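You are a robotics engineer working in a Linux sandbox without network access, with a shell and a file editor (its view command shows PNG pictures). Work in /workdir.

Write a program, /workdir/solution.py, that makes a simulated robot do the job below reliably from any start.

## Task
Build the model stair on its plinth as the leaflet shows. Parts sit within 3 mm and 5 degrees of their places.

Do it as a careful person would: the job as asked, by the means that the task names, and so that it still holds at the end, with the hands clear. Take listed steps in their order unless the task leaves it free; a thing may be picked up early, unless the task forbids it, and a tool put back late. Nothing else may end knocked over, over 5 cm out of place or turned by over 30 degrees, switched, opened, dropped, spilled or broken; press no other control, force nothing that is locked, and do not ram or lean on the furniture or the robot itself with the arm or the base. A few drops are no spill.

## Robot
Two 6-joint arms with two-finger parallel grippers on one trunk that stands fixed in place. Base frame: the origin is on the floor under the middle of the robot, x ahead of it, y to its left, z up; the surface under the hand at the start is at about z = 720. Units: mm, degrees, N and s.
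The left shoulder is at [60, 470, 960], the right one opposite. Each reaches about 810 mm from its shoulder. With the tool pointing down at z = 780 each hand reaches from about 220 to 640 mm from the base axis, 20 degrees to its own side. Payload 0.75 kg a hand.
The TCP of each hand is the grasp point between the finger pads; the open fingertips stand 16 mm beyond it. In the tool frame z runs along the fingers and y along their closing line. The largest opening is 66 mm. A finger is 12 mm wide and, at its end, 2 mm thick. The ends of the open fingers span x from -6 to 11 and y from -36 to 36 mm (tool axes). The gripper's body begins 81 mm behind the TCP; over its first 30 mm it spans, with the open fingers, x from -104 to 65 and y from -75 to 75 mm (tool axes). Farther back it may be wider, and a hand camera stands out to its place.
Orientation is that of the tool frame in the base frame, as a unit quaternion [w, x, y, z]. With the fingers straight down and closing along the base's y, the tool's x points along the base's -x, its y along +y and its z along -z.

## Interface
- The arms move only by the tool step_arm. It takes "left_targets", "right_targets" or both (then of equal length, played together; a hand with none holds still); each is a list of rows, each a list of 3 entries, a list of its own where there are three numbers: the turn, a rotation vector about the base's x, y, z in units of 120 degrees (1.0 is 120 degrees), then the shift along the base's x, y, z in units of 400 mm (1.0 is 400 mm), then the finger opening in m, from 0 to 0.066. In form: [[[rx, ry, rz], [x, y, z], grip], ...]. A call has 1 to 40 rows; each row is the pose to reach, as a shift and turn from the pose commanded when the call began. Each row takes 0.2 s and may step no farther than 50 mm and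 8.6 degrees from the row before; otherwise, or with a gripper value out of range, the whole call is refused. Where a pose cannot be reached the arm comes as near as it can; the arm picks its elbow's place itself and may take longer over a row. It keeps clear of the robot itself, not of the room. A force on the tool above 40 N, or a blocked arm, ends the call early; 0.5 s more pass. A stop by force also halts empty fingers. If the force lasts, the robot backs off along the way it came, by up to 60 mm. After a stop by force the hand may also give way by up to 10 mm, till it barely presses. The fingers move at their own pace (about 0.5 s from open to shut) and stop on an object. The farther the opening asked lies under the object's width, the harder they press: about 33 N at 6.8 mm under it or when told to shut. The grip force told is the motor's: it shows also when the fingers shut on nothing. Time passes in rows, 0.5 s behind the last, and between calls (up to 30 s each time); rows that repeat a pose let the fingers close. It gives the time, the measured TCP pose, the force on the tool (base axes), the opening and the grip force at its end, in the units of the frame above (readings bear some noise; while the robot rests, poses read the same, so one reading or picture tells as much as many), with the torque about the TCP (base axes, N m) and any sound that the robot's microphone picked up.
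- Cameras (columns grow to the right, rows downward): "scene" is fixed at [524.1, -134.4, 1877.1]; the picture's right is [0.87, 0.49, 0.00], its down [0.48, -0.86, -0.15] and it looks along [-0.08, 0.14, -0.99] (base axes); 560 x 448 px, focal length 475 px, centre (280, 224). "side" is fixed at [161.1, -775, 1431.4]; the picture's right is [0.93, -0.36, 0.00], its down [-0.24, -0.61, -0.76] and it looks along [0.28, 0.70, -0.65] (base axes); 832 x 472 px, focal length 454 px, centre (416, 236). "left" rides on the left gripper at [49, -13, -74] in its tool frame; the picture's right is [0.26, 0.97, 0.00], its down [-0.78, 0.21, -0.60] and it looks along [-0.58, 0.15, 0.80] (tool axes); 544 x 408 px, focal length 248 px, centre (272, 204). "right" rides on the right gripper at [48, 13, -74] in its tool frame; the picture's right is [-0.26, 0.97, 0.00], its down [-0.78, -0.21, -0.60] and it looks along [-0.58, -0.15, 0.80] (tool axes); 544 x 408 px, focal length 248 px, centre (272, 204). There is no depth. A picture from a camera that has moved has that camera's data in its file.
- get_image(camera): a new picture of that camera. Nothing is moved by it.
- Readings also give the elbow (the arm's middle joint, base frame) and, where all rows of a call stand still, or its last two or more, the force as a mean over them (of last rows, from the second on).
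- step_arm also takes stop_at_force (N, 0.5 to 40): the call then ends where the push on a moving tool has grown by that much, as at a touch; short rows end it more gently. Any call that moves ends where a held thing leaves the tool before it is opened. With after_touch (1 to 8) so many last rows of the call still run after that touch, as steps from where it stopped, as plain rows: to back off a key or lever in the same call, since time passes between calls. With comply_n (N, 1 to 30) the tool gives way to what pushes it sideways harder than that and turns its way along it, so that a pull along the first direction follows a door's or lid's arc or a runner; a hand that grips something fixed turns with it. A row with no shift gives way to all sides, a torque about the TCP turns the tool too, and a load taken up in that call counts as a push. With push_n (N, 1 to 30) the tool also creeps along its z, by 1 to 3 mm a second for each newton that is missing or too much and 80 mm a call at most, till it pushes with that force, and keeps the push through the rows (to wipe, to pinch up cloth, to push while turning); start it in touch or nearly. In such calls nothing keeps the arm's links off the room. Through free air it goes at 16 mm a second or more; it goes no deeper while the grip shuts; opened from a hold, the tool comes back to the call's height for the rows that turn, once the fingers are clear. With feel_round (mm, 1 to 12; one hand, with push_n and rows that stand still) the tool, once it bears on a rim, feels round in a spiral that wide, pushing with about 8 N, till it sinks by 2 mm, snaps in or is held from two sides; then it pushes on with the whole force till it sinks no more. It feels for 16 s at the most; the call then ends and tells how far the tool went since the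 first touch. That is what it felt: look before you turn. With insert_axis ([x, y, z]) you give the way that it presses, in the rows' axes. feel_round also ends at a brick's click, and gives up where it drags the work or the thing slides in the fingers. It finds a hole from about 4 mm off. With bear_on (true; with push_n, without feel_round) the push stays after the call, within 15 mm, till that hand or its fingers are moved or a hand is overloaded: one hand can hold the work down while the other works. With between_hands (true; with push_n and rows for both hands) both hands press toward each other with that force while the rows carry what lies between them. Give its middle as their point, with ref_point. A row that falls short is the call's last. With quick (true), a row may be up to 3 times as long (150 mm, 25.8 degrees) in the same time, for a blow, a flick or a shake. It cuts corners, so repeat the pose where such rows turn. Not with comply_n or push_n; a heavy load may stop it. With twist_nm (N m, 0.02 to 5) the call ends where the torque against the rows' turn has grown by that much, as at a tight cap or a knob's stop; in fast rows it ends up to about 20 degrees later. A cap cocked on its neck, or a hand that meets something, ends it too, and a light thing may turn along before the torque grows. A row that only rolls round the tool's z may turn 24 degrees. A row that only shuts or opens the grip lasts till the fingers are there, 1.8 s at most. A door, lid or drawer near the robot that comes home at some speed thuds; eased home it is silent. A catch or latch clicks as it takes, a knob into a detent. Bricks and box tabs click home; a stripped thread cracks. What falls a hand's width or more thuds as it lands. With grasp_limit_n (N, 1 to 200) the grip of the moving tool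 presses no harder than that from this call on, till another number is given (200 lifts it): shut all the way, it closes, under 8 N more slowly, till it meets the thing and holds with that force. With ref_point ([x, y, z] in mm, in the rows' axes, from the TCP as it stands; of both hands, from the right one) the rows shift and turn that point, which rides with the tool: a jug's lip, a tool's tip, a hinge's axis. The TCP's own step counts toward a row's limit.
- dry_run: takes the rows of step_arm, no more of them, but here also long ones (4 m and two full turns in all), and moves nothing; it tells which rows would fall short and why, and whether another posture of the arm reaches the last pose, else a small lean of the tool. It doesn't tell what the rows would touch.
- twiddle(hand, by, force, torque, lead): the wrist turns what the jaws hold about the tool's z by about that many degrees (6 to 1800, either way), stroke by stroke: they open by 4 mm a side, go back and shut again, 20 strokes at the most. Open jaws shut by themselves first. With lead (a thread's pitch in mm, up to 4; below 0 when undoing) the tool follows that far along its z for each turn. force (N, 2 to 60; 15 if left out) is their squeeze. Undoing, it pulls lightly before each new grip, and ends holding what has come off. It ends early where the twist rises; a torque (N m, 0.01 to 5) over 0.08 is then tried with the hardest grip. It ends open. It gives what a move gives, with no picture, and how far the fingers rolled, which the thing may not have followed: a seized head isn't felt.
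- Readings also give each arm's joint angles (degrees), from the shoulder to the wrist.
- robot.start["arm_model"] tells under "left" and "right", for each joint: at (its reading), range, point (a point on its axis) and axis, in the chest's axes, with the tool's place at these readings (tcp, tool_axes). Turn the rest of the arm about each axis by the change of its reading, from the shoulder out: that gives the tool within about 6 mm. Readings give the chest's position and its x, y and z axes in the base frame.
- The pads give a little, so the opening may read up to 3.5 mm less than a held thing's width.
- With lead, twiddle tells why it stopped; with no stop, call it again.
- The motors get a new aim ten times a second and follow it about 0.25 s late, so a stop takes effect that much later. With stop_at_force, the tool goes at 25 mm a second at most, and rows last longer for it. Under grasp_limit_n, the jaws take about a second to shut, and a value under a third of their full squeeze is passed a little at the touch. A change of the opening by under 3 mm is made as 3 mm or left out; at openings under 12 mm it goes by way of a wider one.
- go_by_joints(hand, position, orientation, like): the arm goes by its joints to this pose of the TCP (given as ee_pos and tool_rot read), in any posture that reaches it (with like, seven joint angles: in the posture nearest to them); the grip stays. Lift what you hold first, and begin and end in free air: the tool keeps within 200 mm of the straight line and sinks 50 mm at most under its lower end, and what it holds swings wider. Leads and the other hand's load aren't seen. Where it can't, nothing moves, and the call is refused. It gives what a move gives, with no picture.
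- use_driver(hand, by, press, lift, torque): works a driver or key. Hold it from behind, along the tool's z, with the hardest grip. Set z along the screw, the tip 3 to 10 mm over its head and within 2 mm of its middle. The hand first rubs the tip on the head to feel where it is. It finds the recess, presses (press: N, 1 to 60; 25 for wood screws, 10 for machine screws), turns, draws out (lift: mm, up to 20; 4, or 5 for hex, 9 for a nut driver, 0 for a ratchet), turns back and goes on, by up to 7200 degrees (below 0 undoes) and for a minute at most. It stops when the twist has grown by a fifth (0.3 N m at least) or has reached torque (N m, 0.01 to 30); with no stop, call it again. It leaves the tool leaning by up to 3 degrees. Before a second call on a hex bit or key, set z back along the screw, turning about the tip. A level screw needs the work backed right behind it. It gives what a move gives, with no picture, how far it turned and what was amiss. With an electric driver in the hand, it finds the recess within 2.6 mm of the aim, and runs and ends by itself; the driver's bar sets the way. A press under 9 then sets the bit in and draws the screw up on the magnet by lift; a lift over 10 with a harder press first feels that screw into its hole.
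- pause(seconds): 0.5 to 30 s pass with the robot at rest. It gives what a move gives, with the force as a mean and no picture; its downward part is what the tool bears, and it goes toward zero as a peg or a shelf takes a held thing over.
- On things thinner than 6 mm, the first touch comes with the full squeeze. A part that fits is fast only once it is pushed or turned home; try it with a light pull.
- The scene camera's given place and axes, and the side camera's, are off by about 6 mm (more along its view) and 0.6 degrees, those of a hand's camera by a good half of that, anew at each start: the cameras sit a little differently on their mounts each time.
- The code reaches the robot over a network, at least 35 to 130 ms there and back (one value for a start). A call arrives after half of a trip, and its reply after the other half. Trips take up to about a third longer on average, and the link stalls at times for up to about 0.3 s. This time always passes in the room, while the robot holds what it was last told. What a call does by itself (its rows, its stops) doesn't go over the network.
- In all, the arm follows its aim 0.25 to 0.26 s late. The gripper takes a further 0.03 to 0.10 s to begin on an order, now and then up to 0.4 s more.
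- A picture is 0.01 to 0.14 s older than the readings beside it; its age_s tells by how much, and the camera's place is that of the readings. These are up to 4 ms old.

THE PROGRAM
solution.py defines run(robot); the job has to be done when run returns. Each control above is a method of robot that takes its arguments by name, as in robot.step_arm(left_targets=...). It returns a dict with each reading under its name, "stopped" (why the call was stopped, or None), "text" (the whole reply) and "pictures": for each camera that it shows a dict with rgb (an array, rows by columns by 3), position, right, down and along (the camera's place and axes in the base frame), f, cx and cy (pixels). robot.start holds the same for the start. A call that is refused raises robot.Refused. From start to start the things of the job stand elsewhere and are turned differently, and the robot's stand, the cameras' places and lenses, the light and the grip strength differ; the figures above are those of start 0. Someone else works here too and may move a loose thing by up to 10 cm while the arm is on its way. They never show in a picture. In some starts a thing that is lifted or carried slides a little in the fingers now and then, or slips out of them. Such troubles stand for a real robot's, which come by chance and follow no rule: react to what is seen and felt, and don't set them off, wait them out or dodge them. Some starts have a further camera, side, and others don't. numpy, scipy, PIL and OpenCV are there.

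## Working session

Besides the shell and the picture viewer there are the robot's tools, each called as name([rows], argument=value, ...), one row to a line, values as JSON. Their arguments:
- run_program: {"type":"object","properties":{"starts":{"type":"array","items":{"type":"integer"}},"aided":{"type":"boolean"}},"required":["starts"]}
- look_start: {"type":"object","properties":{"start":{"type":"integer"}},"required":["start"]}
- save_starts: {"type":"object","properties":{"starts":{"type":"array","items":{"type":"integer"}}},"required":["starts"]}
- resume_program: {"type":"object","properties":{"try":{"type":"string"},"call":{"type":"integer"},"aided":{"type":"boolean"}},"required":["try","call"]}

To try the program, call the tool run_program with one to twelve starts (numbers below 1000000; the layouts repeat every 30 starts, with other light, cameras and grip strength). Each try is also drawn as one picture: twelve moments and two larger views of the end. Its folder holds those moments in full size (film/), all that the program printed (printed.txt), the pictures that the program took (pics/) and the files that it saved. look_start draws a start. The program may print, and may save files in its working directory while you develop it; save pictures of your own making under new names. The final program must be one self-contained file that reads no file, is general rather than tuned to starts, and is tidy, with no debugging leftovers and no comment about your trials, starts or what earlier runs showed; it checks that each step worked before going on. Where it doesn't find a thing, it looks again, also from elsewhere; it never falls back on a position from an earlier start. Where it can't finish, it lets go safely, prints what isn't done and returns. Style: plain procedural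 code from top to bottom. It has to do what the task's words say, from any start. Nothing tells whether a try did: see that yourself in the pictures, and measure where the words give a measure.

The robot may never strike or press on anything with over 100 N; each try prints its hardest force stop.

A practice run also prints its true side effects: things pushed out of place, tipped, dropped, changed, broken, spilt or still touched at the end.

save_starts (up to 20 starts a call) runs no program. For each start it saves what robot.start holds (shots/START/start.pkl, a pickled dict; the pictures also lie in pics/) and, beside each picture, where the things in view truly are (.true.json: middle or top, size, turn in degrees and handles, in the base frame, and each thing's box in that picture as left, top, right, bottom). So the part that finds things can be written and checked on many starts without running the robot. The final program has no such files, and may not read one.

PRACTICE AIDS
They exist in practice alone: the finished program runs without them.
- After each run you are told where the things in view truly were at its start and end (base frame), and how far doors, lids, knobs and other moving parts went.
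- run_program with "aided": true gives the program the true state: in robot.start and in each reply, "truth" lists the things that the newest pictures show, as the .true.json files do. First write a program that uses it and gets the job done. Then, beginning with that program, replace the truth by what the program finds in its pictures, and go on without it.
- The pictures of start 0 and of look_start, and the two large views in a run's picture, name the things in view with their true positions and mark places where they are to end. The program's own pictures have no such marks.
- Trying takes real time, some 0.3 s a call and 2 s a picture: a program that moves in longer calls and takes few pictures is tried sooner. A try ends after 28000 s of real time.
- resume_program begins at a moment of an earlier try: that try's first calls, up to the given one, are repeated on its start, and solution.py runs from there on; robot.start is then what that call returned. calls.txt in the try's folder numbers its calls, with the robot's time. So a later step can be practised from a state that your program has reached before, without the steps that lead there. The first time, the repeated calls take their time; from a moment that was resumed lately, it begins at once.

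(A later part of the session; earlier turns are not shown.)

```bash
cd /workdir && sed -n 470,900p solution.py
```

```text
    fronts, tops = [88 - GOING * k for k in STEPS], [32 + RISE * k for k in STEPS]
    slot = (2.1, 9) if side < 0 else (-9, -2.1)
    board = blocks([(-7.1, 7.1, y - GOING, y, 0, z) for y, z in zip(fronts, tops)], WHITE,
                   [(*slot, y - 9.15, y - 3.05, z - RISE, 999) for y, z in zip(fronts, tops)])
    dowels = [(0, y - 33.2, [(z, 2.4), (z + 4.8, 2.4), (z + 7.2, 1.4)], OAK) for y, z in zip(fronts, tops)]
    return shape(board, dowels, [bore(0, y - 19.7, z, 3.1) for y, z in zip(fronts, tops) if side > 0])


def tread_shape():
    board = blocks([(-57, 57, -24, 26.1, -4, 4), (-34.3, 34.3, -26.5, -24, -4, 4)], OAK)
    holes = ((-42, -13.3, 2.7), (42, -13.3, 2.7), (42, 0.2, 3.9))
    return shape(board, holes=[bore(x, y, z, radius) for x, y, radius in holes for z in (4, -4)])


def post_shape(height):
    return shape(blocks([(-9.9, 9.9, -9.9, 9.9, 0, height), (-6.9, 6.9, -6.9, 6.9, -16, 0)], OAK,
                        [(-4.4, 4.4, -20, 20, height - 33.5, 999)]))


def spindle_shape():
    profile = [(-20, 1.9), (-17, 2.9), (0, 2.9), (0, 5.9), (20.5, 5.9), (22, 5.3), (24.5, 5.7), (29.5, 4.8), (38, 6),
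               (71, 4.2), (74.5, 5.4), (79, 4.5), (88, 4.3), (88, 3), (101, 3), (104, 1.8)]
    return shape([], [(0, 0, profile, WHITE)], step=2)


def rail_shape():
    """The handrail as it lies on the bench, its lower end toward +y."""
    level, slope = spin(EX, PITCH), np.tan(np.radians(PITCH))
    section = [(side * x, z) for side in (1, -1) for x, z in ((7.9, 0), (7.9, 12.5), (4, 17))]
    bar = hull([(x, end * 116.9 - z * slope, z) for x, z in section for end in (1, -1)], OAK)
    lower = hull(carry(frame((0, 116.9, 0)) @ level, corners_of(-4, 4, -1, 9, 1.7, 13.2)), OAK)
    upper = hull(carry(frame((0, -116.9, 0)) @ level, corners_of(-4, 4, -8.5, 1, 6.7, 19.3)), OAK)
    groove = [(3.3 * side, y, 0, 0, side, 0) for side in (1, -1) for y in np.arange(-96, 97, 4)]
    return shape([bar, lower, upper], holes=groove, step=2)


def cap_shape():
    base = hull(corners_of(-14.4, 14.4, -14.4, 14.4, 0, 10.4) + corners_of(-10.5, 10.5, -10.5, 10.5, 14, 14), OAK)
    ball = [(24.1 + 9.5 * np.sin(a), 9.5 * np.cos(a)) for a in np.radians(np.linspace(-62, 85, 11))]
    return shape([base], [(0, 0, [(14, 4.5)] + ball, OAK)], step=1.5)


PLINTH = plinth_shape()
RACKS = [shape(blocks([box], BOARD)) for box in (
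    (-18, 78, -413, -205, 0, 15.6), (-52, 52, 190, 342, 0, 11.8), (-197, -129, 95, 439, 0, 7.8),
    (-128, -92, -374, -214, 0, 23.7), (-183, -67, -451, -407, 0, 21.7))]
BENCH_TOP = shape(blocks([(-275, 410, -600, 600, -200, 0)], BENCH), step=200)
LEAFLET = shape([hull([(x, y, z) for y in (-210, 210) for x, z in ((0, 0), (150, 260), (200, 0))], PAPER)], step=8)
PAD = 3.4
PINCH = np.array([PAD, 0, 12])


def kind_of(form, stuff, pinches, turns, rests, ways, feet, step=10, snug=False, slim=False, dropped=False,
            leans=(11, -11, 22, -22)):
    """A kind of part with all the grasps on it.

    A pinch is (point, closing axis, width, how far the fingertips pass the point, cost); turns are those about z that
    leave the part the same, rests the turns in which it can lie. A way is (cost, poses) and leads into the part's place;
    its second pose is just short of touching. Feet are the points that have to meet the stair. A slim part is best
    held with its tip toward the hand's camera; a dropped one is lined up and let go without touching the stair."""
    grasps, facts, ring = [], [], spin(EY, np.arange(0, 360, step))[:, None] @ spin(EZ, np.array([0, 180]))
    throat = np.linspace((PAD, 0, -10), (PAD, 0, -80), 15)
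    for point, closing, width, beyond, cost in pinches:
        side = unit(np.cross(closing, EX if closing[2] == 1 else EZ))
        across = frame(point, np.array([side, closing, np.cross(side, closing)]).T)
        T = across @ ring.reshape(-1, 4, 4) @ frame((-PAD, 0, beyond - 16))
        buried = (depth_in(form, carry(T, throat).reshape(-1, 3)) > 0).reshape(len(T), -1).sum(1)
        T, buried = T[buried < 8], buried[buried < 8]
        free = room(carry(T, np.vstack([finger_points(width + 4)] + list(PALM_SKINS.values()))), 0, [(form, np.eye(4))], 2)
        grasps += list(T[free > 0.5])
        facts += [(width, cost + 0.4 * count) for count in buried[free > 0.5]]
    turns, middle = spin(EZ, np.arange(turns) * 360 / turns), (form['low'] + form['high']) / 2
    rests = frame(R=turn(np.array(rests))) @ frame(-middle)
    rests = frame(np.outer(carry(rests, form['corners'])[..., 2].min(1), -EZ)) @ rests
    widths, costs = np.tile(np.transpose(facts), len(turns))
    extent = form['high'] - form['low']
    inner = form['low'] + np.outer(np.arange(900), (0.8192, 0.671, 0.5497)) % 1 * extent
    return dict(form=form, stuff=stuff, skin=skin_of(form, 7), grasps=(turns[:, None] @ grasps).reshape(-1, 4, 4),
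                widths=widths, costs=costs, families=len(grasps), turns=turns, feet=np.array(feet, float),
                rests=rests, ways=ways, middle=middle, extent=extent, inner=inner[depth_in(form, inner) > 0.5][:60],
                snug=snug, slim=slim, dropped=dropped, leans=leans)


def way_down(first, above, last=(0, 0)):
    """Three poses, each at (y, z) from a part's place."""
    return [frame((0, y, z)) for y, z in (first, above, last)]


def string_kind(side):
    spots = [(70, 20), (50, 20), (25, 50), (5, 50), (-15, 80), (-34, 80), (-56, 110), (-74, 110), (-20, 60), (-58, 90),
             (-74, 60), (-74, 14), (-25, 14), (25, 14)]
    pinches = [((0, y, z), EX, 14.2, 4, abs(y + 21) / 35) for y, z in spots] + [((0, -66, z), EY, 44, 3, 2) for z in (114, 117)]
    pinches += [((0, -66, 104), EY, 44, 3, 3), ((0, 71, 16), EZ, 32, 3, 5)]
    tipped = [frame((0, 88, 0)) @ pose @ spin(EX, -5.5) @ frame((0, -88, 0)) for pose in way_down((8, 40), (0, 14))]
    return kind_of(string_shape(side), WHITE, pinches, 1, [(0, 0, 0), (0, 90, 0), (0, -90, 0), (90, 0, 0)],
                   [(0, way_down((12, 40), (1, 14))), (4, tipped)], [(0, 88, 0), (0, -88, 0)], snug=True)


def riser_kind():
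    """A riser is let go a little over its place and drops home, since pressing on it can force the strings apart."""
    pinches = [((x, 0, z), EY, 5.6, 4, abs(x) / 30 + (z > 9) / 2) for x in (-28, -14, 0, 14, 28) for z in (8, 11, -8)]
    pinches += [((x, 0, 0), EZ, 30, 1.2, 1) for x in (-30, 0, 30)]
    ways = [(cost, way_down((4, 50), (0, 34), (0, drop))) for cost, drop in ((0, 2.5), (2, 5), (4.5, 9))]
    return kind_of(shape(blocks([(-39.5, 39.5, -2.8, 2.8, -15, 15)], WHITE), step=2), WHITE, pinches, 2,
                   [(0, 0, 0), (90, 0, 0)], ways, [(-39.5, 0, -15), (39.5, 0, -15)])


def tread_kind():
    ends = [(55, 0), (56.2, 0), (57.4, 0), (55.5, 2), (57, 2), (55, -2), (56.5, -2)]
    pinches = [((side * x, 1, z), EY, 50.1, 3.5, 1 + abs(z) / 2) for x, z in ends for side in (1, -1)]
    pinches += [((x, -0.2, 0), EY, 52.6, beyond, (beyond < 4) / 2) for x in (-22, 0, 22) for beyond in (2.5, 6)]
    pinches += [((x, y, 0), EZ, 8, 4, 1.5) for x, y in ((-48, 8), (48, 8), (0, 18), (0, -18))]
    return kind_of(tread_shape(), OAK, pinches, 1, [(0, 0, 0), (0, 180, 0)], [(0, way_down((12, 36), (5, 14), (-0.2, 10.5)))],
                   [(-42, -13.3, -4), (42, -13.3, -4)], dropped=True)


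def post_kind(height):
    pinches = [((0, 0, z), axis, 19.8, 5, abs(z - 60) / 60) for z in (14, 40, 65, height - 46) for axis in (EX, EY)]
    pinches += [((0, 0, height - 16), EX, 19.8, 5, 1)]
    return kind_of(post_shape(height), OAK, pinches, 2, [(0, 0, 0), (90, 0, 0), (0, 90, 0)],
                   [(0, way_down((0, 42), (0, 20)))], [(0, 0, -16), (0, 0, 0)])


def spindle_kind():
    pinches = [((0, 0, z), EY, width, 4, abs(z - 35) / 80) for z, width in ((9, 12), (36, 12), (58, 10), (78, 9.5))]
    return kind_of(spindle_shape(), WHITE, pinches, 18, [(90, 0, 0), (-90, 0, 0)], [(0, way_down((0, 45), (0, 24)))],
                   [(0, 0, -20), (0, 0, 0)], 15, slim=True)


def rail_kind():
    pinches = [((0, y, z), axis, width, 4, abs(y) / 50) for y in np.arange(-8, 9) * 13.4 - 2
               for z, axis, width in ((7, EX, 15.8), (8.5, EZ, 17))]
    pinches += [((0, y, 2.5), EX, 15.8, 2, 4) for y in (-30, 0, 30)]
    pinches += [((0, -118, 8.5), EX, 15.8, 3, 3.5)] + [((0, y, 8.5), EX, 8, 1, 5) for y in (117, -128.5)]
    ways = [(0, [spin(EX, PITCH) @ pose @ spin(EX, -PITCH) for pose in way_down((0, 70), (0, 46))])]
    return kind_of(rail_shape(), OAK, pinches, 1, [(0, roll, 0) for roll in (0, 90, -90, 131, -131, 180)], ways,
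                   [(0, 120, 0), (0, -120, 0)])


def cap_kind():
    pinches = [((x, 0, 5.2), EY, 28.8, 3, abs(x) / 20) for x in (-8, 0, 8)]
    pinches += [((0, 0, 24.1), carry(spin(EZ, yaw) @ spin(EX, tilt), EY), 19, 4, 2 + tilt / 15)
                for yaw in range(0, 90, 10) for tilt in (0, 10, 19, 26)]
    return kind_of(cap_shape(), OAK, pinches, 4, [(0, 0, 0), (105, 0, 0)], [(0, way_down((0, 34), (0, 10)))],
                   [(10, 10, 0), (-10, -10, 0)], leans=())


def parts_list():
    """The parts in the leaflet's order: each with its place, and with its place in a rack unless it lies loose."""
    riser, tread, spindle, cap = riser_kind(), tread_kind(), spindle_kind(), cap_kind()
    rows = [('plain string', string_kind(-1), (-42, 0, 12), (0, -309, 6)),
            ('bored string', string_kind(1), (42, 0, 12), (60, -309, 6))]
    rows += [(f'riser {k + 1}', riser, (0, 81.9 - GOING * k, 29 + RISE * k), (0, 209 + 38 * k, 19)) for k in STEPS]
    rows += [(f'tread {k + 1}', tread, (0, 68.1 - GOING * k, 48 + RISE * k), None) for k in STEPS]
    rows += [('short post', post_kind(139.5), (42, 109, 22), (-158, -429, 22)),
             ('tall post', post_kind(157), (42.1, -105.4, 142), (-92, -429, 22))]
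    rows += [(f'spindle {k + 1}', spindle, (42, 68.3 - GOING * k, 52 + RISE * k), (-110, -234 - 40 * k, 24)) for k in STEPS]
    rows += [('handrail', rail_kind(), (42, 2, 193.2), None), ('lower cap', cap, (42, 109, 155), None),
             ('upper cap', cap, (42, -105, 292.5), None)]
    return [dict(name=name, kind=kind, place=frame(place) @ spin(EX, -PITCH * (name == 'handrail')), holder=None,
                 T=None if rack is None else frame(rack), racked=rack is not None, done=False, rests=kind['rests'][:1],
                 last=np.array(rack or (-160, 0, 0)), convincing=0.4,
                 racks=[frame(slot) for *_, slot in rows if rack and slot and slot[2] == rack[2]])
            for name, kind, place, rack in rows]


# ---------------------------------------------------------------- matching shapes to pictures

# Brightness and redness (red less blue) of each stuff's upturned face.
TONES = np.array([(125, 3), (215, 0), (125, 90), (72, 42), (130, 50), (35, 12), (35, 0), (200, 0)], float)
REDNESS_WEIGHT = 1.3


def view_of(picture, camera):
    """A picture made ready for matching; camera is its believed frame."""
    rgb = picture['rgb'].astype(np.float32)
    tones = np.dstack([rgb.mean(2), REDNESS_WEIGHT * (rgb[..., 0] - rgb[..., 2])])
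    return dict(rgb=picture['rgb'], tones=cv2.GaussianBlur(tones, (0, 0), 0.6), T=camera, f=picture['f'],
                centre=np.array([picture['cx'], picture['cy']]) - 0.5, extent=np.array(rgb.shape[1::-1]))


def project(view, points):
    q = (points - view['T'][:3, 3]) @ view['T'][:3, :3]
    depth = np.maximum(q[..., 2], 1e-3)
    return q[..., :2] / depth[..., None] * view['f'] + view['centre'], depth


def rays_of(view, pixels):
    flat = (np.asarray(pixels, float) - view['centre']) / view['f']
    return np.concatenate([flat, np.ones(flat.shape[:-1] + (1,))], -1) @ view['T'][:3, :3].T


def outline(form, T, eye):
    """Points and tangents on a body's edges and, as seen from eye, on the outlines of its round pieces."""
    x, y, z, r, slope, stuff = form['rounds'].T
    o = carry(inverse(T), eye)
    cosine = (r + slope * (o[2] - z)) / (np.hypot(o[0] - x, o[1] - y) + 1e-9)
    points, tangents = [form['points']], [form['tangents']]
    inner, side = [np.where(form['rim'], HOLE, -1)], [np.cross(EZ, form['tangents'])]
    for sign in (1, -1):
        angle = np.arctan2(o[1] - y, o[0] - x) + sign * np.arccos(np.clip(cosine, -1, 1))
        c, s, seen = np.cos(angle), np.sin(angle), np.abs(cosine) < 0.97
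        points.append(np.c_[x + r * c, y + r * s, z][seen])
        tangents.append(unit(np.c_[slope * c, slope * s, np.ones(len(c))])[seen])
        inner.append(stuff[seen].astype(int))
        side.append(unit(np.c_[-c, -s, slope])[seen])
    R = T[:3, :3].T
    return carry(T, np.vstack(points)), np.vstack(tangents) @ R, np.concatenate(inner), np.vstack(side) @ R


def sight(view, wanted, others, screens=(), spacing=4.0, limit=1000):
    """The edges of the wanted bodies that the view should show, each with the change of tone expected across it.

    Others may hide them; screens are bodies known only roughly, near which nothing is taken."""
    eye, bodies = view['T'][:3, 3], list(wanted) + list(others)
    points, tangents, inner, side = map(np.concatenate, zip(*(outline(form, T, eye) for form, T in wanted)))
    pixels, depth = project(view, points)
    along = project(view, points + 0.5 * tangents)[0] - pixels
    inside = (pixels > 5).all(1) & (pixels < view['extent'] - 6).all(1)
    keep = np.flatnonzero((depth > 25) & inside & (size(along) * depth > 0.125 * view['f']))
    keep = keep[thinned(np.c_[pixels[keep], spacing * np.abs(unit(along[keep])), depth[keep]], spacing)]
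    keep = keep[cast(bodies, eye, points[keep] - eye)[0] > 1 - 0.35 / depth[keep]]
    keep = keep[np.linspace(0, len(keep) - 1, min(len(keep), 2 * limit)).astype(int)]
    for offset in ((0, 0), (5, 0), (-5, 0), (0, 5), (0, -5)) if screens else ():
        keep = keep[cast(screens, eye, rays_of(view, pixels[keep] + offset))[0] > depth[keep] + 12]
    points, tangents, inner, side, pixels, depth = (a[keep] for a in (points, tangents, inner, side, pixels, depth))
    across = unit(along[keep])[:, ::-1] * [-1, 1]
    inward = np.sign(((project(view, points + 0.3 * side)[0] - pixels) * across).sum(1))
    sides = []
    for sign in (-1, 1):
        reach, stuff, normal = cast(bodies + list(screens), eye, rays_of(view, pixels + sign * 0.7 * across))
        own = (inner >= 0) & (inward == sign)
        stuff[own], normal[own], reach[own] = inner[own], EX, depth[own]
        sides.append((stuff, normal, TONES[stuff] * (0.68 + 0.32 * np.maximum(normal[:, 2:], -0.5)), reach))
    (stuff_a, normal_a, tone_a, reach_a), (stuff_b, normal_b, tone_b, reach_b) = sides
    change = (tone_b - tone_a) * [1, REDNESS_WEIGHT]
    sure = (stuff_a != stuff_b) & (size(change) > 0.15 * (tone_a[:, 0] + tone_b[:, 0]))
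    change = np.where(sure[:, None], change, (tone_a + tone_b) * [1, REDNESS_WEIGHT])
    beyond = (np.maximum(reach_a, reach_b) > 1e5) & (cast([(BENCH_TOP, np.eye(4))], eye, points - eye)[0] > 1e5)
    keep = (stuff_a != stuff_b) | ((normal_a * normal_b).sum(1) < 0.9) | (np.abs(reach_b - reach_a) > 0.03 * depth)
    keep = np.flatnonzero(keep)
    keep = keep[thinned(np.c_[pixels[keep], spacing * np.abs(across[keep]), spacing * sure[keep]], spacing)]
    keep = keep[np.linspace(0, len(keep) - 1, min(len(keep), limit)).astype(int)]
    return dict(view=view, points=points[keep], tangents=tangents[keep], across=across[keep], sure=sure[keep],
                change=unit(change[keep]), weight=np.where(sure[keep], 1, 0.25), rim=inner[keep] == HOLE, beyond=beyond[keep])


def some(edges, keep):
    return {key: value if key == 'view' else value[keep] for key, value in edges.items()}


def strength_of(edges, steps):
    """How well changes of tone (edge by place by tone) agree with those expected: 0 to 1, and the contrast.

    Where both sides look alike, the brightness may change either way; against the room beyond the bench, the colour too."""
    bright, red = edges['change'].T[..., None]
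    along, astray = steps[..., 0] * bright + steps[..., 1] * red, np.abs(steps[..., 1] * bright - steps[..., 0] * red)
    either = np.abs(along) + np.where(edges['beyond'], 0.7, -1.5)[:, None] * astray
    agree = np.maximum(np.where(edges['sure'][:, None], along, either), 0)
    return agree ** 2 / (agree ** 2 + 0.12 ** 2), agree


def cross_sections(edges, M, reach):
    """The picture sampled across each edge once moved by M: pixels, directions, offsets, match and contrast."""
    view, points = edges['view'], carry(M, edges['points'])
    pixels = project(view, points)[0]
    along = unit(project(view, points + 0.5 * edges['tangents'] @ M[:3, :3].T)[0] - pixels)
    across = along[:, ::-1] * [-1, 1]
    offsets = np.arange(-reach - 1, reach + 1.01, 0.5)
    tones = 0
    for slide in (-1.3, 0, 1.3):
        at = (pixels[:, None] + offsets[:, None] * across[:, None] + slide * along[:, None]).astype(np.float32)
        tones = tones + cv2.remap(view['tones'], at, None, cv2.INTER_LINEAR, borderMode=cv2.BORDER_REPLICATE) / 3
    level = cv2.blur(tones[..., 0], (13, 1), borderType=cv2.BORDER_REPLICATE)[:, 2:-2, None]
    return (pixels, across, offsets[2:-2], *strength_of(edges, (tones[:, 4:] - tones[:, :-4]) / (level + 25)))


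def peaks_of(offsets, match, contrast):
    """The local maxima of each cross-section: their exact offsets and their match (0 elsewhere)."""
    before, here, after = contrast[:, :-2], contrast[:, 1:-1], contrast[:, 2:]
    peak = (here > before) & (here >= after)
    shift = np.where(peak, 0.25 * (before - after) / np.minimum(before - 2 * here + after, -1e-9), 0)
    return offsets[1:-1] + shift, np.where(peak, match[:, 1:-1], 0)


def slopes_of(view, points, across, pivot):
    """How far points move along across (pixels) for each mm of shift and each degree of turn about pivot."""
    R = view['T'][:3, :3]
    q = (points - view['T'][:3, 3]) @ R
    q[:, 2] = np.maximum(q[:, 2], 5)
    pull = np.c_[across, -(across * q[:, :2]).sum(1) / q[:, 2]] * (view['f'] / q[:, 2:]) @ R.T
    return np.c_[pull, np.radians(np.cross(points - pivot, pull))]


def settle(sets, pivot, spread, start=np.zeros(6), widths=(2.0, 1.3, 0.8), mean=np.zeros(6)):
    """The rigid motion of the edges in sets that fits their pictures best.

    spread is the covariance of that motion's shift and turn about pivot, beforehand, about mean.
    Gives the shift and turn, their covariance, and how well the edges match: 0 to 1."""
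    x, belief, trust = start, np.linalg.inv(spread), np.concatenate([edges['weight'] for edges in sets])
    for width in widths:
        M, lines = motion(x, pivot), []
        for edges in sets:
            _, across, offsets, match, contrast = cross_sections(edges, M, np.ceil(2.5 * width + 1))
            slopes = slopes_of(edges['view'], carry(M, edges['points']), across, pivot + x[:3])
            lines.append((slopes, *peaks_of(offsets, match, contrast)))
        slopes, places, match = map(np.concatenate, zip(*lines))
        step = np.zeros(6)
        for _ in range(4):
            near = match * np.exp(-0.5 * ((places - (slopes @ step)[:, None]) / width) ** 2)
            weight = near.sum(1)
            aim = (near * places).sum(1) / (weight + 1e-9)
            weight = weight / (weight + 0.3) * trust ** min(0.7 * width, 2) / (2 * width) ** 2
            total = belief + slopes.T @ (slopes * weight[:, None])
            step = np.linalg.solve(total, slopes.T @ (weight * aim) - belief @ (x - mean))
        x = np.r_[x[:3] + step[:3], turn_of(turn(step[3:]) @ turn(x[3:]))]
    return x, np.linalg.inv(total), near.max(1) @ trust / np.where(trust < 1, trust / 2, trust).sum()


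def scan(edges, pivot, trials, blur):
    """A rough match, summed over the edges, for each of their trial shifts and turns."""
    view, total, scores = edges['view'], edges['weight'].sum(), []
    edges = some(edges, np.sort(np.argsort(np.arange(len(edges['weight'])) * 0.618 % 1 / edges['weight'])[:250]))
    soft = cv2.GaussianBlur(view['tones'], (0, 0), blur)
    field = np.dstack([cv2.Sobel(soft, -1, 1, 0), cv2.Sobel(soft, -1, 0, 1)]) * (0.2 * blur) / (soft[..., :1] + 25)
    for chunk in np.array_split(trials, len(trials) // 400 + 1):
        M = motion(chunk, pivot)
        pixels = project(view, carry(M, edges['points']))[0]
        along = unit(project(view, carry(M, edges['points'] + 0.5 * edges['tangents']))[0] - pixels)
        at = sampled(field, pixels)
        steps = at[..., 2:] * along[..., :1] - at[..., :2] * along[..., 1:]
        scores.append(np.average(strength_of(edges, steps.transpose(1, 0, 2))[0], 0, edges['weight']))
    return total * np.concatenate(scores)


def distinct_best(scores, places, apart, count):
    """The indices of the highest scores among sets of points that lie that far from each other."""
    scores, best = np.array(scores, float), []
    for _ in range(count):
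        best.append(scores.argmax())
        scores[size(places - places[best[-1]]).mean(1) < apart] -= 1e4
    return best


def seek(sets, pivot, spread, trials=None):
    """settle, where the edges may lie too far from their places for that alone: from the best of many trial motions."""
    root = np.linalg.cholesky(spread).T
    few = [(edges['view'], edges['points'][::len(edges['points']) // 12 + 1]) for edges in sets]
    span = np.sqrt(((spots_of(few, pivot, 0.1 * root) - spots_of(few, pivot, np.zeros(6))) ** 2).sum((0, 2)).mean()) * 10
    if span < 1.5:
        return settle(sets, pivot, spread)
    if trials is None:
        trials = CHANCE.normal(size=(int(min(3000, 30 * span ** 2)), 6)) @ root * 1.25
    for blur, count, width in ((min(5, 1 + span / 5), 24, 0.3), (min(3, 1 + span / 10), 10, 0.12), (1.5, 4, 0)):
        scores = sum(scan(edges, pivot, trials, blur) for edges in sets)
        best = distinct_best(scores, spots_of(few, pivot, trials), 1.5 * blur, count)
        near = CHANCE.normal(size=(int(np.clip(5 * span, 12, 70)), 1, 6)) @ root * width * min(1, 25 / span)
        starts, trials = trials[best], np.vstack([trials[best], (trials[best] + near).reshape(-1, 6)])
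    results = [settle(sets, pivot, spread, start, (4.0, 3.0, 2.0, 1.3, 0.8)) for start in [np.zeros(6), *starts]]
    total = sum(edges['weight'].sum() for edges in sets)
    return max(results + [settle(sets, pivot, spread)], key=lambda r: total * r[2] - r[0] @ np.linalg.solve(spread, r[0]))


def spots_of(few, pivot, x):
    return np.concatenate([project(view, carry(motion(x, pivot), points))[0] for view, points in few], -2)


def sampled(field, pixels):
    return cv2.remap(field, np.clip(pixels, -9, 9999).astype(np.float32), None, cv2.INTER_LINEAR)


def grid(*spans):
    """Trial motions: every combination of six (half range, step) spans; 0 for one that stays fixed."""
    axes = [np.arange(-(s[0] // s[1]), s[0] // s[1] + 1) * s[1] if s else [0.0] for s in spans]
    return np.stack(np.meshgrid(*axes, indexing='ij'), -1).reshape(-1, 6)


# ---------------------------------------------------------------- planning

PARK = np.array([0, -45, 130, 0, 80, 0.0])
STAND = shape(blocks([(-400, 187, -650, 650, 700, 835)] + [(-20, 140, y - 80, y + 80, 835, 900) for y in (-470, 470)],
                     BLACK), step=200)
BACK_OFF = (12, 28, 50)


def pose_of(world, part):
    return part['T'] if part['holder'] is None else tool(world['arms'][part['holder']]) @ part['T']


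def other_arm(world, arm):
    return world['arms']['left' if arm['name'] == 'right' else 'right']


def things(world, but=None):
    """The bodies in the room other than the arms, what they hold, and the part but."""
    loose = [part for part in world['parts'] if part is not but and part['holder'] is None and part['T'] is not None]
    return world['fixed'] + world['furniture'] + [(part['kind']['form'], part['T']) for part in loose]


def on_bench(world):
    return [body for body in things(world) if body[0] is not BENCH_TOP]


def without(world, part):
    return dict(world, parts=[other for other in world['parts'] if other is not part])


def laden_bodies(world, arm):
    return arm_bodies(arm) + ([(arm['held']['kind']['form'], pose_of(world, arm['held']))] if arm['held'] else [])


def room_at(arm, q, opening, bodies, load=None, enough=30.0):
    """How far the arm keeps from bodies at each of the joint angles q; load is points in the tool frame."""
    T, (upper, fore) = tool_at(arm, q), limbs_at(arm, q)
    groups = [(carry(T, finger_points(opening)), 0), (carry(T, PALM_SKINS[arm['name']]), 5), (carry(fore, FORE_SKIN), 10),
              (carry(upper, UPPER_SKIN[UPPER_SKIN[:, 2] > 120]), 10)] + ([] if load is None else [(carry(T, load), 0)])
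    peaks = np.vstack([carry(pose, form['peaks']) for form, pose in bodies])
    peaks = peaks[(cdist(peaks, carry(T, -130 * EZ)) < 130 + enough).any(1) & (peaks[:, 2] > 30)]
    least = np.full(len(q), float(enough))
    for points, radius in groups:
        live = least > -5
        if live.any():
            least[live] = np.minimum(least[live], room(points[live], radius, bodies, enough))
    live = least > -5
    if live.any() and len(peaks):
        palm = [(PALMS[arm['name']], np.eye(4))]
        least[live] = np.minimum(least[live], room(carry(inverse(T[live]), peaks), 3, palm, enough))
    return least


def load_of(arm):
```

```bash
cd /workdir && sed -n 900,1270p solution.py
```

```text
def load_of(arm):
    return carry(arm['held']['T'], arm['held']['kind']['skin']) if arm['held'] else None


def inland(points):
    """How far points lie within the bench's edges."""
    return np.minimum(points - BENCH_TOP['low'], BENCH_TOP['high'] - points)[..., :2].min(-1)


def route(world, arm, goal, berth):
    """Joint angles that lead to goal and keep a load over the bench, or None; berth (up to 1) keeps them off things."""
    bodies, load = things(world) + laden_bodies(world, other_arm(world, arm)), load_of(arm)
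    ends = np.array([arm['q'], goal])
    spots, tight = tool_at(arm, ends), room_at(arm, ends, arm['width'], bodies, load)
    nodes = [ends] + [joints_for(arm, frame(up * EZ) @ spots @ frame(-back * EZ))
                      for up, back in ((35, 0), (0, 45), (80, 0), (50, 50), (150, 0), (150, 30), (0, 120), (230, 60))]
    mixed = ends[0] + CHANCE.uniform(-0.1, 1.1, (150, 6)) * (ends[1] - ends[0])
    nodes = np.vstack(nodes + [mixed + CHANCE.normal((0, -22, 0, 0, 0, 0), (12, 16, 20, 20, 18, 20), (150, 6)), PARK])
    nodes = nodes[(leeway(nodes) > 0) | (np.arange(len(nodes)) < 2)]

    def clear(q):
        T = tool_at(arm, q)
        far = size(T[:, None, :3, 3] - spots[:, :3, 3])
        needed = np.minimum((tight - 1.5 + 0.22 * berth * far).min(1), 8 + 14 * berth)
        free = room_at(arm, q, arm['width'], bodies, load) > needed
        if load is None:
            return free
        return free & (inland(carry(T, load.mean(0))) > min(inland(carry(spots, load.mean(0))).min() - 10, 80))

    lengths, checked = size((nodes[:, None] - nodes) * LEVERS) + 60, set()
    for attempt in range(300):
        before, way = dijkstra(lengths, indices=0, return_predecessors=True)[1], [1]
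        while way[0] > 0:
            way.insert(0, before[way[0]])
        if way[0] < 0:
            return None
        for a, b in zip(way, way[1:]):
            if (a, b) not in checked:
                line = np.linspace(nodes[a], nodes[b], int(lengths[a, b] / 16) + 2)[1:]
                if not (clear(line[::-4]).all() and clear(line).all()):
                    lengths[a, b] = lengths[b, a] = np.inf
                    lengths[:, [a, b]] += 25
                    break
                checked.add((a, b))
        else:
            return nodes[way[1:]]
        if attempt == 0:
            lengths[2 + np.flatnonzero(~clear(nodes[2:]))] = np.inf


def opening_for(width, slack):
    return np.clip(width + slack, 14, WIDEST)


def stance_costs(world, arm, part, grasps, widths, poses, slack, leniency=0):
    """For each grasp, the cost of holding the part through poses and of coming and going with open fingers at the last.

    With leniency the fingers may come that much nearer to things than they should."""
    bodies, held = things(world, part), poses[-1] @ grasps
    frames = [held] + [held @ frame(-back * EZ) for back in BACK_OFF[::-1]] + [pose @ grasps for pose in poses[:-1]]
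    q = joints_for(arm, np.array(frames))
    free = leeway(q).min(0)
    live = np.flatnonzero((free > -leniency) & (np.abs(q - q[0]).max((0, 2)) < 45))
    least = np.full(len(grasps), 8.0)
    for k in range(len(q)):
        if len(live):
            opening = opening_for(widths[live], slack) if k <= len(BACK_OFF) else widths[live] + 2
            least[live] = np.minimum(least[live], room_at(arm, q[k, live], opening, bodies, enough=8.0))
            live = live[least[live] > 0.8 - leniency]
    upward = (held @ arm['mount'])[:, 2, 2]
    costs = np.full(len(grasps), np.inf)
    tight = 4 / np.maximum(least, 1) + 3 * np.maximum(1 - least, 0) - 0.5
    costs[live] = (tight + np.maximum(10 - free, 0) / 6 + 2 * np.maximum(upward + 0.55, 0))[live]
    return costs


def way_out(world, part):
    """Poses through which a part is lifted from where it stands, the highest first."""
    rises = np.array([70, 50, 35, 25])
    free = room(carry(frame(np.outer(rises, EZ)) @ part['T'], part['kind']['skin']), 0, things(world, part), 14)
    top = rises[np.flatnonzero(free >= free.max() - 1)[-1]]
    return [frame(rise * EZ) @ part['T'] for rise in (top, 12, 0)]


def by_family(kind, costs):
    """For each grasp the least cost among those that the part's symmetry makes the same, and which of them has it."""
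    table = costs.reshape(-1, kind['families'])
    best = table.argmin(0) * kind['families'] + np.arange(kind['families'])
    return np.tile(table.min(0), len(table)), np.tile(best, len(table))


def place_costs(world, arm, part, grasps, widths, leniency=0):
    """For each grasp the cost of setting the part into its place, and the way that is best for it.

    A tread must not rest on a finger, and upright fingers at its end pass too close to the string's next step."""
    table = [extra + stance_costs(world, arm, part, grasps, widths, [part['place'] @ pose for pose in poses], 7, leniency)
             for extra, poses in part['kind']['ways']]
    hidden = np.clip(1 - carry(inverse(grasps), part['kind']['feet'][0])[:, 0] / 15, 0, 1)
    awkward = 30 * np.abs(grasps[:, 2, 1]) + 12 * (np.abs(grasps[:, 0, 3]) > 40) * (np.abs(grasps[:, 0, 2]) < 0.12)
    return np.min(table, 0) + 3.5 * part['kind']['slim'] * hidden + part['kind']['dropped'] * awkward, np.argmin(table, 0)


def pick_costs(world, arm, part, leniency):
    """For each grasp the cost of picking the part up with it, and how the hand comes at the part for that.

    A narrow part that lies awkwardly is taken with the hand leaning over; the fingers tip it straight as they shut."""
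    kind, poses = part['kind'], way_out(world, part)
    up, widths, table, reaches = (part['T'] @ kind['grasps'])[:, 2, :3], kind['widths'], [], []
    for lean in (0, *kind['leans']):
        if lean == 0 or (not part['racked'] and np.min(table) > 2 + abs(lean) / 4):
            reach = kind['grasps'] @ motion(np.c_[up * widths[:, None] * abs(lean) / 120, lean * np.cross(EY, up)], PINCH)
            costs = stance_costs(world, arm, part, reach, widths, poses, 10 - 1.7 * leniency, leniency)
            for side in (1, -1) if lean else ():
                tips = carry(reach, (PAD, 0, 14)) + side * reach[:, :3, 1] * (widths[:, None] / 2 - 2)
                costs[depth_in(kind['form'], tips) < -1] = np.inf
            table.append(costs + kind['costs'] + abs(lean) / 4 * (1 + (widths / 40) ** 4))
            reaches.append(reach)
    return np.min(table, 0), np.array(reaches)[np.argmin(table, 0), np.arange(len(up))]


def easiest_pick(world, part, leniency):
    """The hold with which a part is most easily picked up, and its cost."""
    arms, kind = list(world['arms'].values()), part['kind']
    costs, reaches = map(np.array, zip(*(pick_costs(world, arm, part, leniency) for arm in arms)))
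    side, best = np.unravel_index(costs.argmin(), costs.shape)
    return (arms[side], kind['grasps'][best], kind['widths'][best], reaches[side, best], None), costs.min()


def rough_apart(grasps, widths):
    """A guess at how far the two hands keep from each other, for each left grasp and each right one."""
    radii, balls = np.array([3, 7, 15] * 2 + [24, 24, 24, 28, 15, 30]), []
    for T, width in zip(grasps, widths):
        finger = np.array([(3, 3, 13), (2, 7, -4), (0, 16, -38)]) + np.multiply.outer(width, EY / 2)[:, None]
        palm = np.tile([(0, -52, -97), (0, 0, -97), (0, 52, -97), (-85, 0, -115), (55, 0, -81), (0, 0, -160)], (len(T), 1, 1))
        balls.append(carry(T, np.concatenate([finger, finger * (1, -1, 1), palm], 1)).astype(np.float32))
    return np.min([cdist(balls[0][:, i], balls[1][:, j]) - radii[i] - radii[j] for i in range(12) for j in range(12)], 0)


def hands_apart(first, second):
    """How far two hands keep from each other when one of them comes or goes; each is (arm, grasp, width)."""
    least = 14
    for (arm, grasp, width), (other, take, span) in ((first, second), (second, first)):
        T = take @ frame(np.outer((0, 10, 20, 35, 50), -EZ))
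        hand = hand_bodies(arm['name'], grasp, width)
        fingers = np.vstack([finger_points(span), finger_points(opening_for(span, 12))])
        for points, radius in ((fingers, 0), (PALM_SKINS[other['name']], 8)):
            least = min(least, room(carry(T, points), radius, hand, 14).min())
    return least


def meeting(world, giver, taker, part, grasp, take):
    """A pose of the part, low over the bench, at which one hand can pass it to the other; or None."""
    count = 6000
    spots = CHANCE.uniform((-190, -130, 60), (20, 130, 330), (count, 3)) + world['base'][1, 3] * EY
    poses = frame(spots, any_turns(count)) @ frame(-part['kind']['middle'])
    q = np.array([joints_for(arm, poses @ T @ frame(-back * EZ)) for arm, T in ((giver, grasp), (taker, take))
                  for back in (0, BACK_OFF[-1])])
    free = leeway(q).min(0) - 2 * np.maximum(np.abs(q[::2] - q[1::2]).max((0, 2)) - 25, 0)
    costs = np.maximum(20 - free, 0) / 6 + spots[:, 2] / 60 + size((q[0] - giver['q']) * LEVERS) / 600
    costs += 2 * np.maximum((poses @ take @ taker['mount'])[:, 2, 2] + 0.4, 0)
    best = [k for k in np.argsort(costs) if free[k] > 3][:60]
    if not best:
        return None
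    bodies, skin = things(world, part), carry(inverse(grasp), part['kind']['skin'])
    least = np.min([room_at(arm, q[k, best], WIDEST, bodies, skin if k == 0 else None)
                    for k, arm in enumerate((giver, giver, taker, taker))], 0)
    for k in np.array(best)[least > 25]:
        limbs = arm_bodies(dict(giver, q=q[0, k]))[3:]
        if room_at(taker, q[2:, k], WIDEST, limbs).min() > 15 and room_at(
                giver, q[:2, k], WIDEST, arm_bodies(dict(taker, q=q[2, k]))[3:]).min() > 15:
            return poses[k]


def plan(world, part, leniency=0, whim=0):
    """The cheapest chain of holds that takes a part to its place, and its cost.

    A hold is (arm, grasp, width, how the hand comes at the part, the part's pose if it is handed over); a part that is in
    a hand already begins with that. Whim is added to the costs at random, so that a new try goes about it differently."""
    kind, holds, firsts, lasts = part['kind'], [], [], []
    grasps, widths, count = kind['grasps'], kind['widths'], len(kind['grasps'])
    for arm in world['arms'].values():
        last = by_family(kind, place_costs(world, arm, part, grasps, widths, leniency)[0])[0] + kind['costs']
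        first, reaches = np.full(count, np.inf), grasps
        if not part['holder']:
            costs, reaches = pick_costs(world, arm, part, leniency)
            costs += CHANCE.uniform(0, whim, count)
            best = by_family(kind, costs)[1]
            first[best] = costs[best]
        chosen = [np.argsort(first + last)[:5], CHANCE.permutation(count)[:120]]
        for costs in (first, last):
            chosen.append(np.argsort(costs + CHANCE.uniform(0, 4, count))[:min(200, (costs < np.inf).sum())])
        chosen = np.unique(np.concatenate(chosen))
        holds.append([(arm, grasps[k], widths[k], kind['costs'][k], reaches[k]) for k in chosen])
        firsts, lasts = firsts + list(first[chosen]), lasts + list(last[chosen])
        if arm['held'] is part:
            own = kind['turns'] @ inverse(part['T'])
            holds[-1].append((arm, own[0], part['width'], 0, None))
            firsts.append(0)
            lasts.append(place_costs(world, arm, part, own, np.full(len(own), part['width']), leniency + 2)[0].min())
    apart = rough_apart(*([np.array([hold[k] for hold in side]) for side in holds] for k in (1, 2)))
    lefts, holds = len(holds[0]), holds[0] + holds[1]
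    lengths, meetings = np.full((len(holds) + 2,) * 2, np.inf), {}
    lengths[:lefts, lefts:-2] = np.where(apart > 3, 5 + 20 / np.clip(apart, 3, 25), np.inf)
    lengths = np.minimum(lengths, lengths.T)
    lengths[:-2, :-2] += CHANCE.uniform(0, whim, len(holds)) + [hold[3] for hold in holds]
    lengths[-2, :-2], lengths[:-2, -1] = np.add(firsts, 0.01), np.add(lasts, 0.01)
    for _ in range(120):
        costs, before = dijkstra(lengths, indices=len(holds), return_predecessors=True)
        if costs[-1] == np.inf:
            break
        chain = [before[-1]]
        while before[chain[0]] < len(holds):
            chain.insert(0, before[chain[0]])
        for a, b in zip(chain, chain[1:]):
            if (a, b) not in meetings:
                fits = hands_apart(holds[a][:3], holds[b][:3]) > 3
                meetings[a, b] = meeting(world, holds[a][0], holds[b][0], part, holds[a][1], holds[b][1]) if fits else None
            if meetings[a, b] is None:
                lengths[a] += 0.1
                lengths[:, b] += 0.1
                lengths[a, b] = np.inf
                break
        else:
            passes = [holds[b][:3] + (holds[b][1], meetings[a, b]) for a, b in zip(chain, chain[1:])]
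            return [holds[chain[0]][:3] + (holds[chain[0]][4], None)] + passes, costs[-1]
    return None, np.inf


def resting_place(world, part):
    """A free and handy spot on the bench where the held part can be laid down, aslant if the hand needs that; or None."""
    arm, kind, count = world['arms'][part['holder']], part['kind'], 5000
    spots, grasp = CHANCE.uniform((-215, -400, 0), (-90, 400, 0), (count, 3)), inverse(part['T'])
    rests = CHANCE.choice(kind['rests'], count) @ CHANCE.choice(kind['turns'], count)
    tilts = CHANCE.choice((0, 0, 0, 15, 30, 45, 60), (count, 1))
    stances = frame(R=turn(tilts * unit(np.cross(EZ, (rests @ grasp)[:, :3, 2])))) @ rests
    tips = carry(grasp, corners_of(-2, 9, -part['width'] / 2 - 6, part['width'] / 2 + 6, 16, 16))
    spots[:, 2] = -carry(stances, np.vstack([kind['form']['corners'], tips]))[..., 2].min(1)
    poses = frame(spots) @ spin(EZ, CHANCE.uniform(0, 360, count)) @ stances
    falls = tilts[:, 0] / 6 + carry(poses - rests, kind['middle'])[:, 2] / 4
    keep = np.flatnonzero(leeway(joints_for(arm, poses @ grasp)) > 0)[:1000]
    if len(keep):
        poses, skins = poses[keep], carry(poses[keep], kind['skin'][::3])
        free = np.minimum(room(skins, 0, on_bench(world), 60), inland(skins).min(1))
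        costs = stance_costs(world, arm, part, np.tile(grasp, (len(poses), 1, 1)), np.full(len(poses), part['width']),
                             [frame(40 * EZ) @ poses, poses], 8, 2)
        costs += 150 / np.maximum(free, 0.01) + np.abs(poses[:, 1, 3] - world['base'][1, 3]) / 150
        costs += falls[keep] + 2 * (poses[:, 2, 2] < 0.9)
        if costs.min() < 60:
            return poses[costs.argmin()]


def handy_shift(world, part):
    """The shortest free slide that brings a part well into where it is easily picked up, or None."""
    rest = without(world, part)
    for shift in np.vstack([carry(spin(EZ, np.arange(0, 360, 15)), length * EX) for length in range(70, 220, 30)]):
        trail = carry(frame(np.linspace(0.2 * shift, shift, 9)) @ part['T'], part['kind']['skin'])
        if room(trail, 0, on_bench(rest)).min() > 5 and inland(trail).min() > 60:
            ends = frame([shift - 30 * unit(shift), shift]) @ part['T']
            if all(easiest_pick(rest, dict(part, T=T), 0)[1] < 5.5 for T in ends):
                return shift


def raking(world, part, stick, shift):
    """A hold on the stick and the poses in which its tip, in short strokes side by side, herds the part along shift.

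    The poses are None if the stick, lying as it does, can't be taken in a way that serves."""
    kind, count, along = stick['kind'], 8000, unit(shift)
    middle, across = carry(part['T'], part['kind']['middle']) * (1, 1, 0), np.cross(EZ, along)
    rear, wide = np.abs((carry(part['T'], part['kind']['skin']) - middle) @ np.c_[along, across]).max(0)
    strokes = np.array([middle + 7 * EZ + side * across + np.outer(ahead + abs(side) / 3 - rear - np.array([28, 4, 28]), along)
                        for ahead in np.arange(0, size(shift) + 5, 12) for side in np.linspace(-1, 1, 4) * (wide + 6)])
    tips = strokes[room(strokes + 7 * EZ, 12, on_bench(without(world, part))) > 0].reshape(-1, 3)
    tips = np.vstack([tips[:1] + 40 * EZ, tips, tips[-1:] + 40 * EZ])
    leans, turns = CHANCE.uniform(0, 30, count), spin(EZ, CHANCE.uniform(0, 360, (2, count)))
    stands = turns[0] @ spin(EX, leans) @ turns[1] @ spin(EX, CHANCE.choice((90, -90), count))
    corners = carry(stands, kind['form']['corners'])
    stands = frame(-corners[np.arange(count), corners[..., 2].argmin(1)]) @ stands
    for arm in world['arms'].values() if len(tips) else ():
        costs, reaches = pick_costs(world, arm, stick, 1)
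        if costs.min() < np.inf:
            picks = CHANCE.choice(np.flatnonzero(costs < np.inf), count)
            poses = [frame(tip) @ stands for tip in (*tips[:13:3], *tips[-13::3])]
            costs = costs[picks] + stance_costs(world, arm, stick, kind['grasps'][picks], kind['widths'][picks], poses, 2)
            best = np.argmin(costs + leans / 10)
            if costs[best] < np.inf:
                k = picks[best]
                return (arm, kind['grasps'][k], kind['widths'][k], reaches[k], None), frame(tips) @ stands[best]
    return easiest_pick(world, stick, 0)[0], None


def viewpoints(world, arm, points, reach, part=None, crosswise=(), more=()):
    """Joint angles from which the arm's camera has a good view of points, the best first.

    The part does not count as hiding them; the view should run across the lines from crosswise; more are further bodies."""
    count, middle = 5000, points.mean(0)
    azimuth, slant, roll, far = CHANCE.uniform((0, 12, 0, reach[0]), (360, 72, 360, reach[1]), (count, 4)).T
    bearings = spin(EZ, azimuth) @ spin(EY, 180 - slant) @ spin(EZ, roll)
    cameras = frame(middle) @ bearings @ frame(np.outer(far, -EZ)) @ spin(EX, -20)
    q, eyes = joints_for(arm, cameras @ inverse(arm['mount'])), cameras[:, :3, 3]
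    costs = np.maximum(12 - leeway(q), 0) / 8 + size((q - arm['q']) * LEVERS) / 1500 + far / 100 + np.abs(slant - 45) / 60
    for spot in crosswise:
        costs += 3 * (unit(eyes - middle) @ unit(spot - middle)) ** 2
    best = np.flatnonzero(leeway(q) > 2)
    ranked, best = best[np.argsort(costs[best] + CHANCE.uniform(0, 1.5, len(best)))], best[:0]
    other = other_arm(world, arm)
    around = things(world, part) + arm_bodies(other) + list(more)
    solid = things(world) + laden_bodies(world, other) + list(more)
    for first in range(0, len(ranked), 160):
        if len(best) < 30:
            batch = ranked[first:first + 160]
            best = np.r_[best, batch[room_at(arm, q[batch], WIDEST, solid) > 24]][:60]
    for k in best:
        seen = (points - eyes[k]) @ cameras[k, :3, :3]
        fingers = hand_bodies(arm['name'], cameras[k] @ inverse(arm['mount']), WIDEST)[:2]
        hidden = cast(around + fingers, eyes[k], points - eyes[k])
        shown = (np.abs(seen[:, :2]) < seen[:, 2:] * (1, 0.75)).all(1) & (hidden[0] > 1 - 2 / seen[:, 2])
        costs[k] += 6 * (1 - shown.mean())
    return list(q[best[np.argsort(costs[best])]])


# ---------------------------------------------------------------- looking
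# One Kalman filter holds the errors of both arms and, in its last six places, that of the part in question.

PART = slice(48, 54)
FIT_FLOOR = variances(0.12, 0.12, 0.12, 0.06, 0.06, 0.06)
ASTRAY = block_diag(*[np.zeros((18, 18)), variances(1.5, 1.5, 1.5, 0.5, 0.5, 0.5)] * 2, np.zeros((6, 6)))
SLID = block_diag(np.zeros((48, 48)), variances(4, 0.8, 4, 0.6, 6, 0.6))
SHIFTED = block_diag(np.zeros((48, 48)), variances(4, 4, 2, 2, 2, 4))
BEARING = {name: block_diag(np.kron(np.diag(side), variances(*[0] * 18, 0.3, 0.3, 0.3, 0.1, 0.1, 0.1)),
                            variances(0.4, 0.1, 0.4, 0.3, 0.7, 0.3)) for name, side in zip(SHOULDERS, np.eye(2))}
FAIR, GOOD = 0.42, 0.7
LENS = dict(f=248, centre=np.array([271.5, 203.5]), extent=np.array([544, 408]))


def doubt_part(world, *deviations):
    """Takes up a part whose pose is this uncertain: in the tool's axes if it is held, else in the bench's."""
    world['doubt'][PART] = world['doubt'][:, PART] = 0
    world['doubt'][PART, PART] = variances(*deviations)


def hand_view(world, arm):
    """A new picture from a hand. The pose told with it differs a little from the arm's reading; that skew is noted."""
    picture = world['robot'].get_image(camera=arm['name'])['pictures'][arm['name']]
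    T = inverse(frame(SHOULDERS[arm['name']])) @ camera_of(picture) @ inverse(arm['read_mount'])
    arm.update(q=joints_of(T), skew=(arm['skew'] + gap(inverse(arm['read']) @ T, np.eye(4))) / 2)
    return dict(view_of(picture, tool(arm) @ arm['mount']), arm=arm)


def edges_in(world, view, part=None, M=np.eye(4)):
    """The edges that a view should show of the part, or else of the plinth, the racks and the stair so far, once moved by M."""
    others = [p for p in world['parts'] if p['T'] is not None and p is not part]
    standing = world['fixed'] + [(p['kind']['form'], p['T']) for p in others if p['done']]
    loose = [(p['kind']['form'], pose_of(world, p)) for p in others if not p['done']]
    screens = [body for arm in world['arms'].values() for body in arm_bodies(arm)[:2 if arm is view.get('arm') else 5]]
    if part is None:
        return sight(view, [(form, M @ T) for form, T in standing], [], screens + [(form, M @ T) for form, T in loose])
    return sight(view, [(part['kind']['form'], M @ pose_of(world, part))], standing + loose, screens, 3.0)


def edge_sets(world, views, part, M=np.eye(4)):
    """edges_in, for those of the views that should show enough of them."""
    return [edges for edges in (edges_in(world, view, part, M) for view in views) if edges['weight'].sum() > 8]


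def about_of(part):
    return PINCH if part['holder'] else carry(part['T'], part['kind']['middle'])


def shown_by(world, view, part, errors):
    """The frame of the part, or else of the bench, as the view's camera would see it with those errors."""
    arm, T = view['arm'], np.eye(4) if part is None else motion(errors[..., PART], about_of(part)) @ part['T']
```

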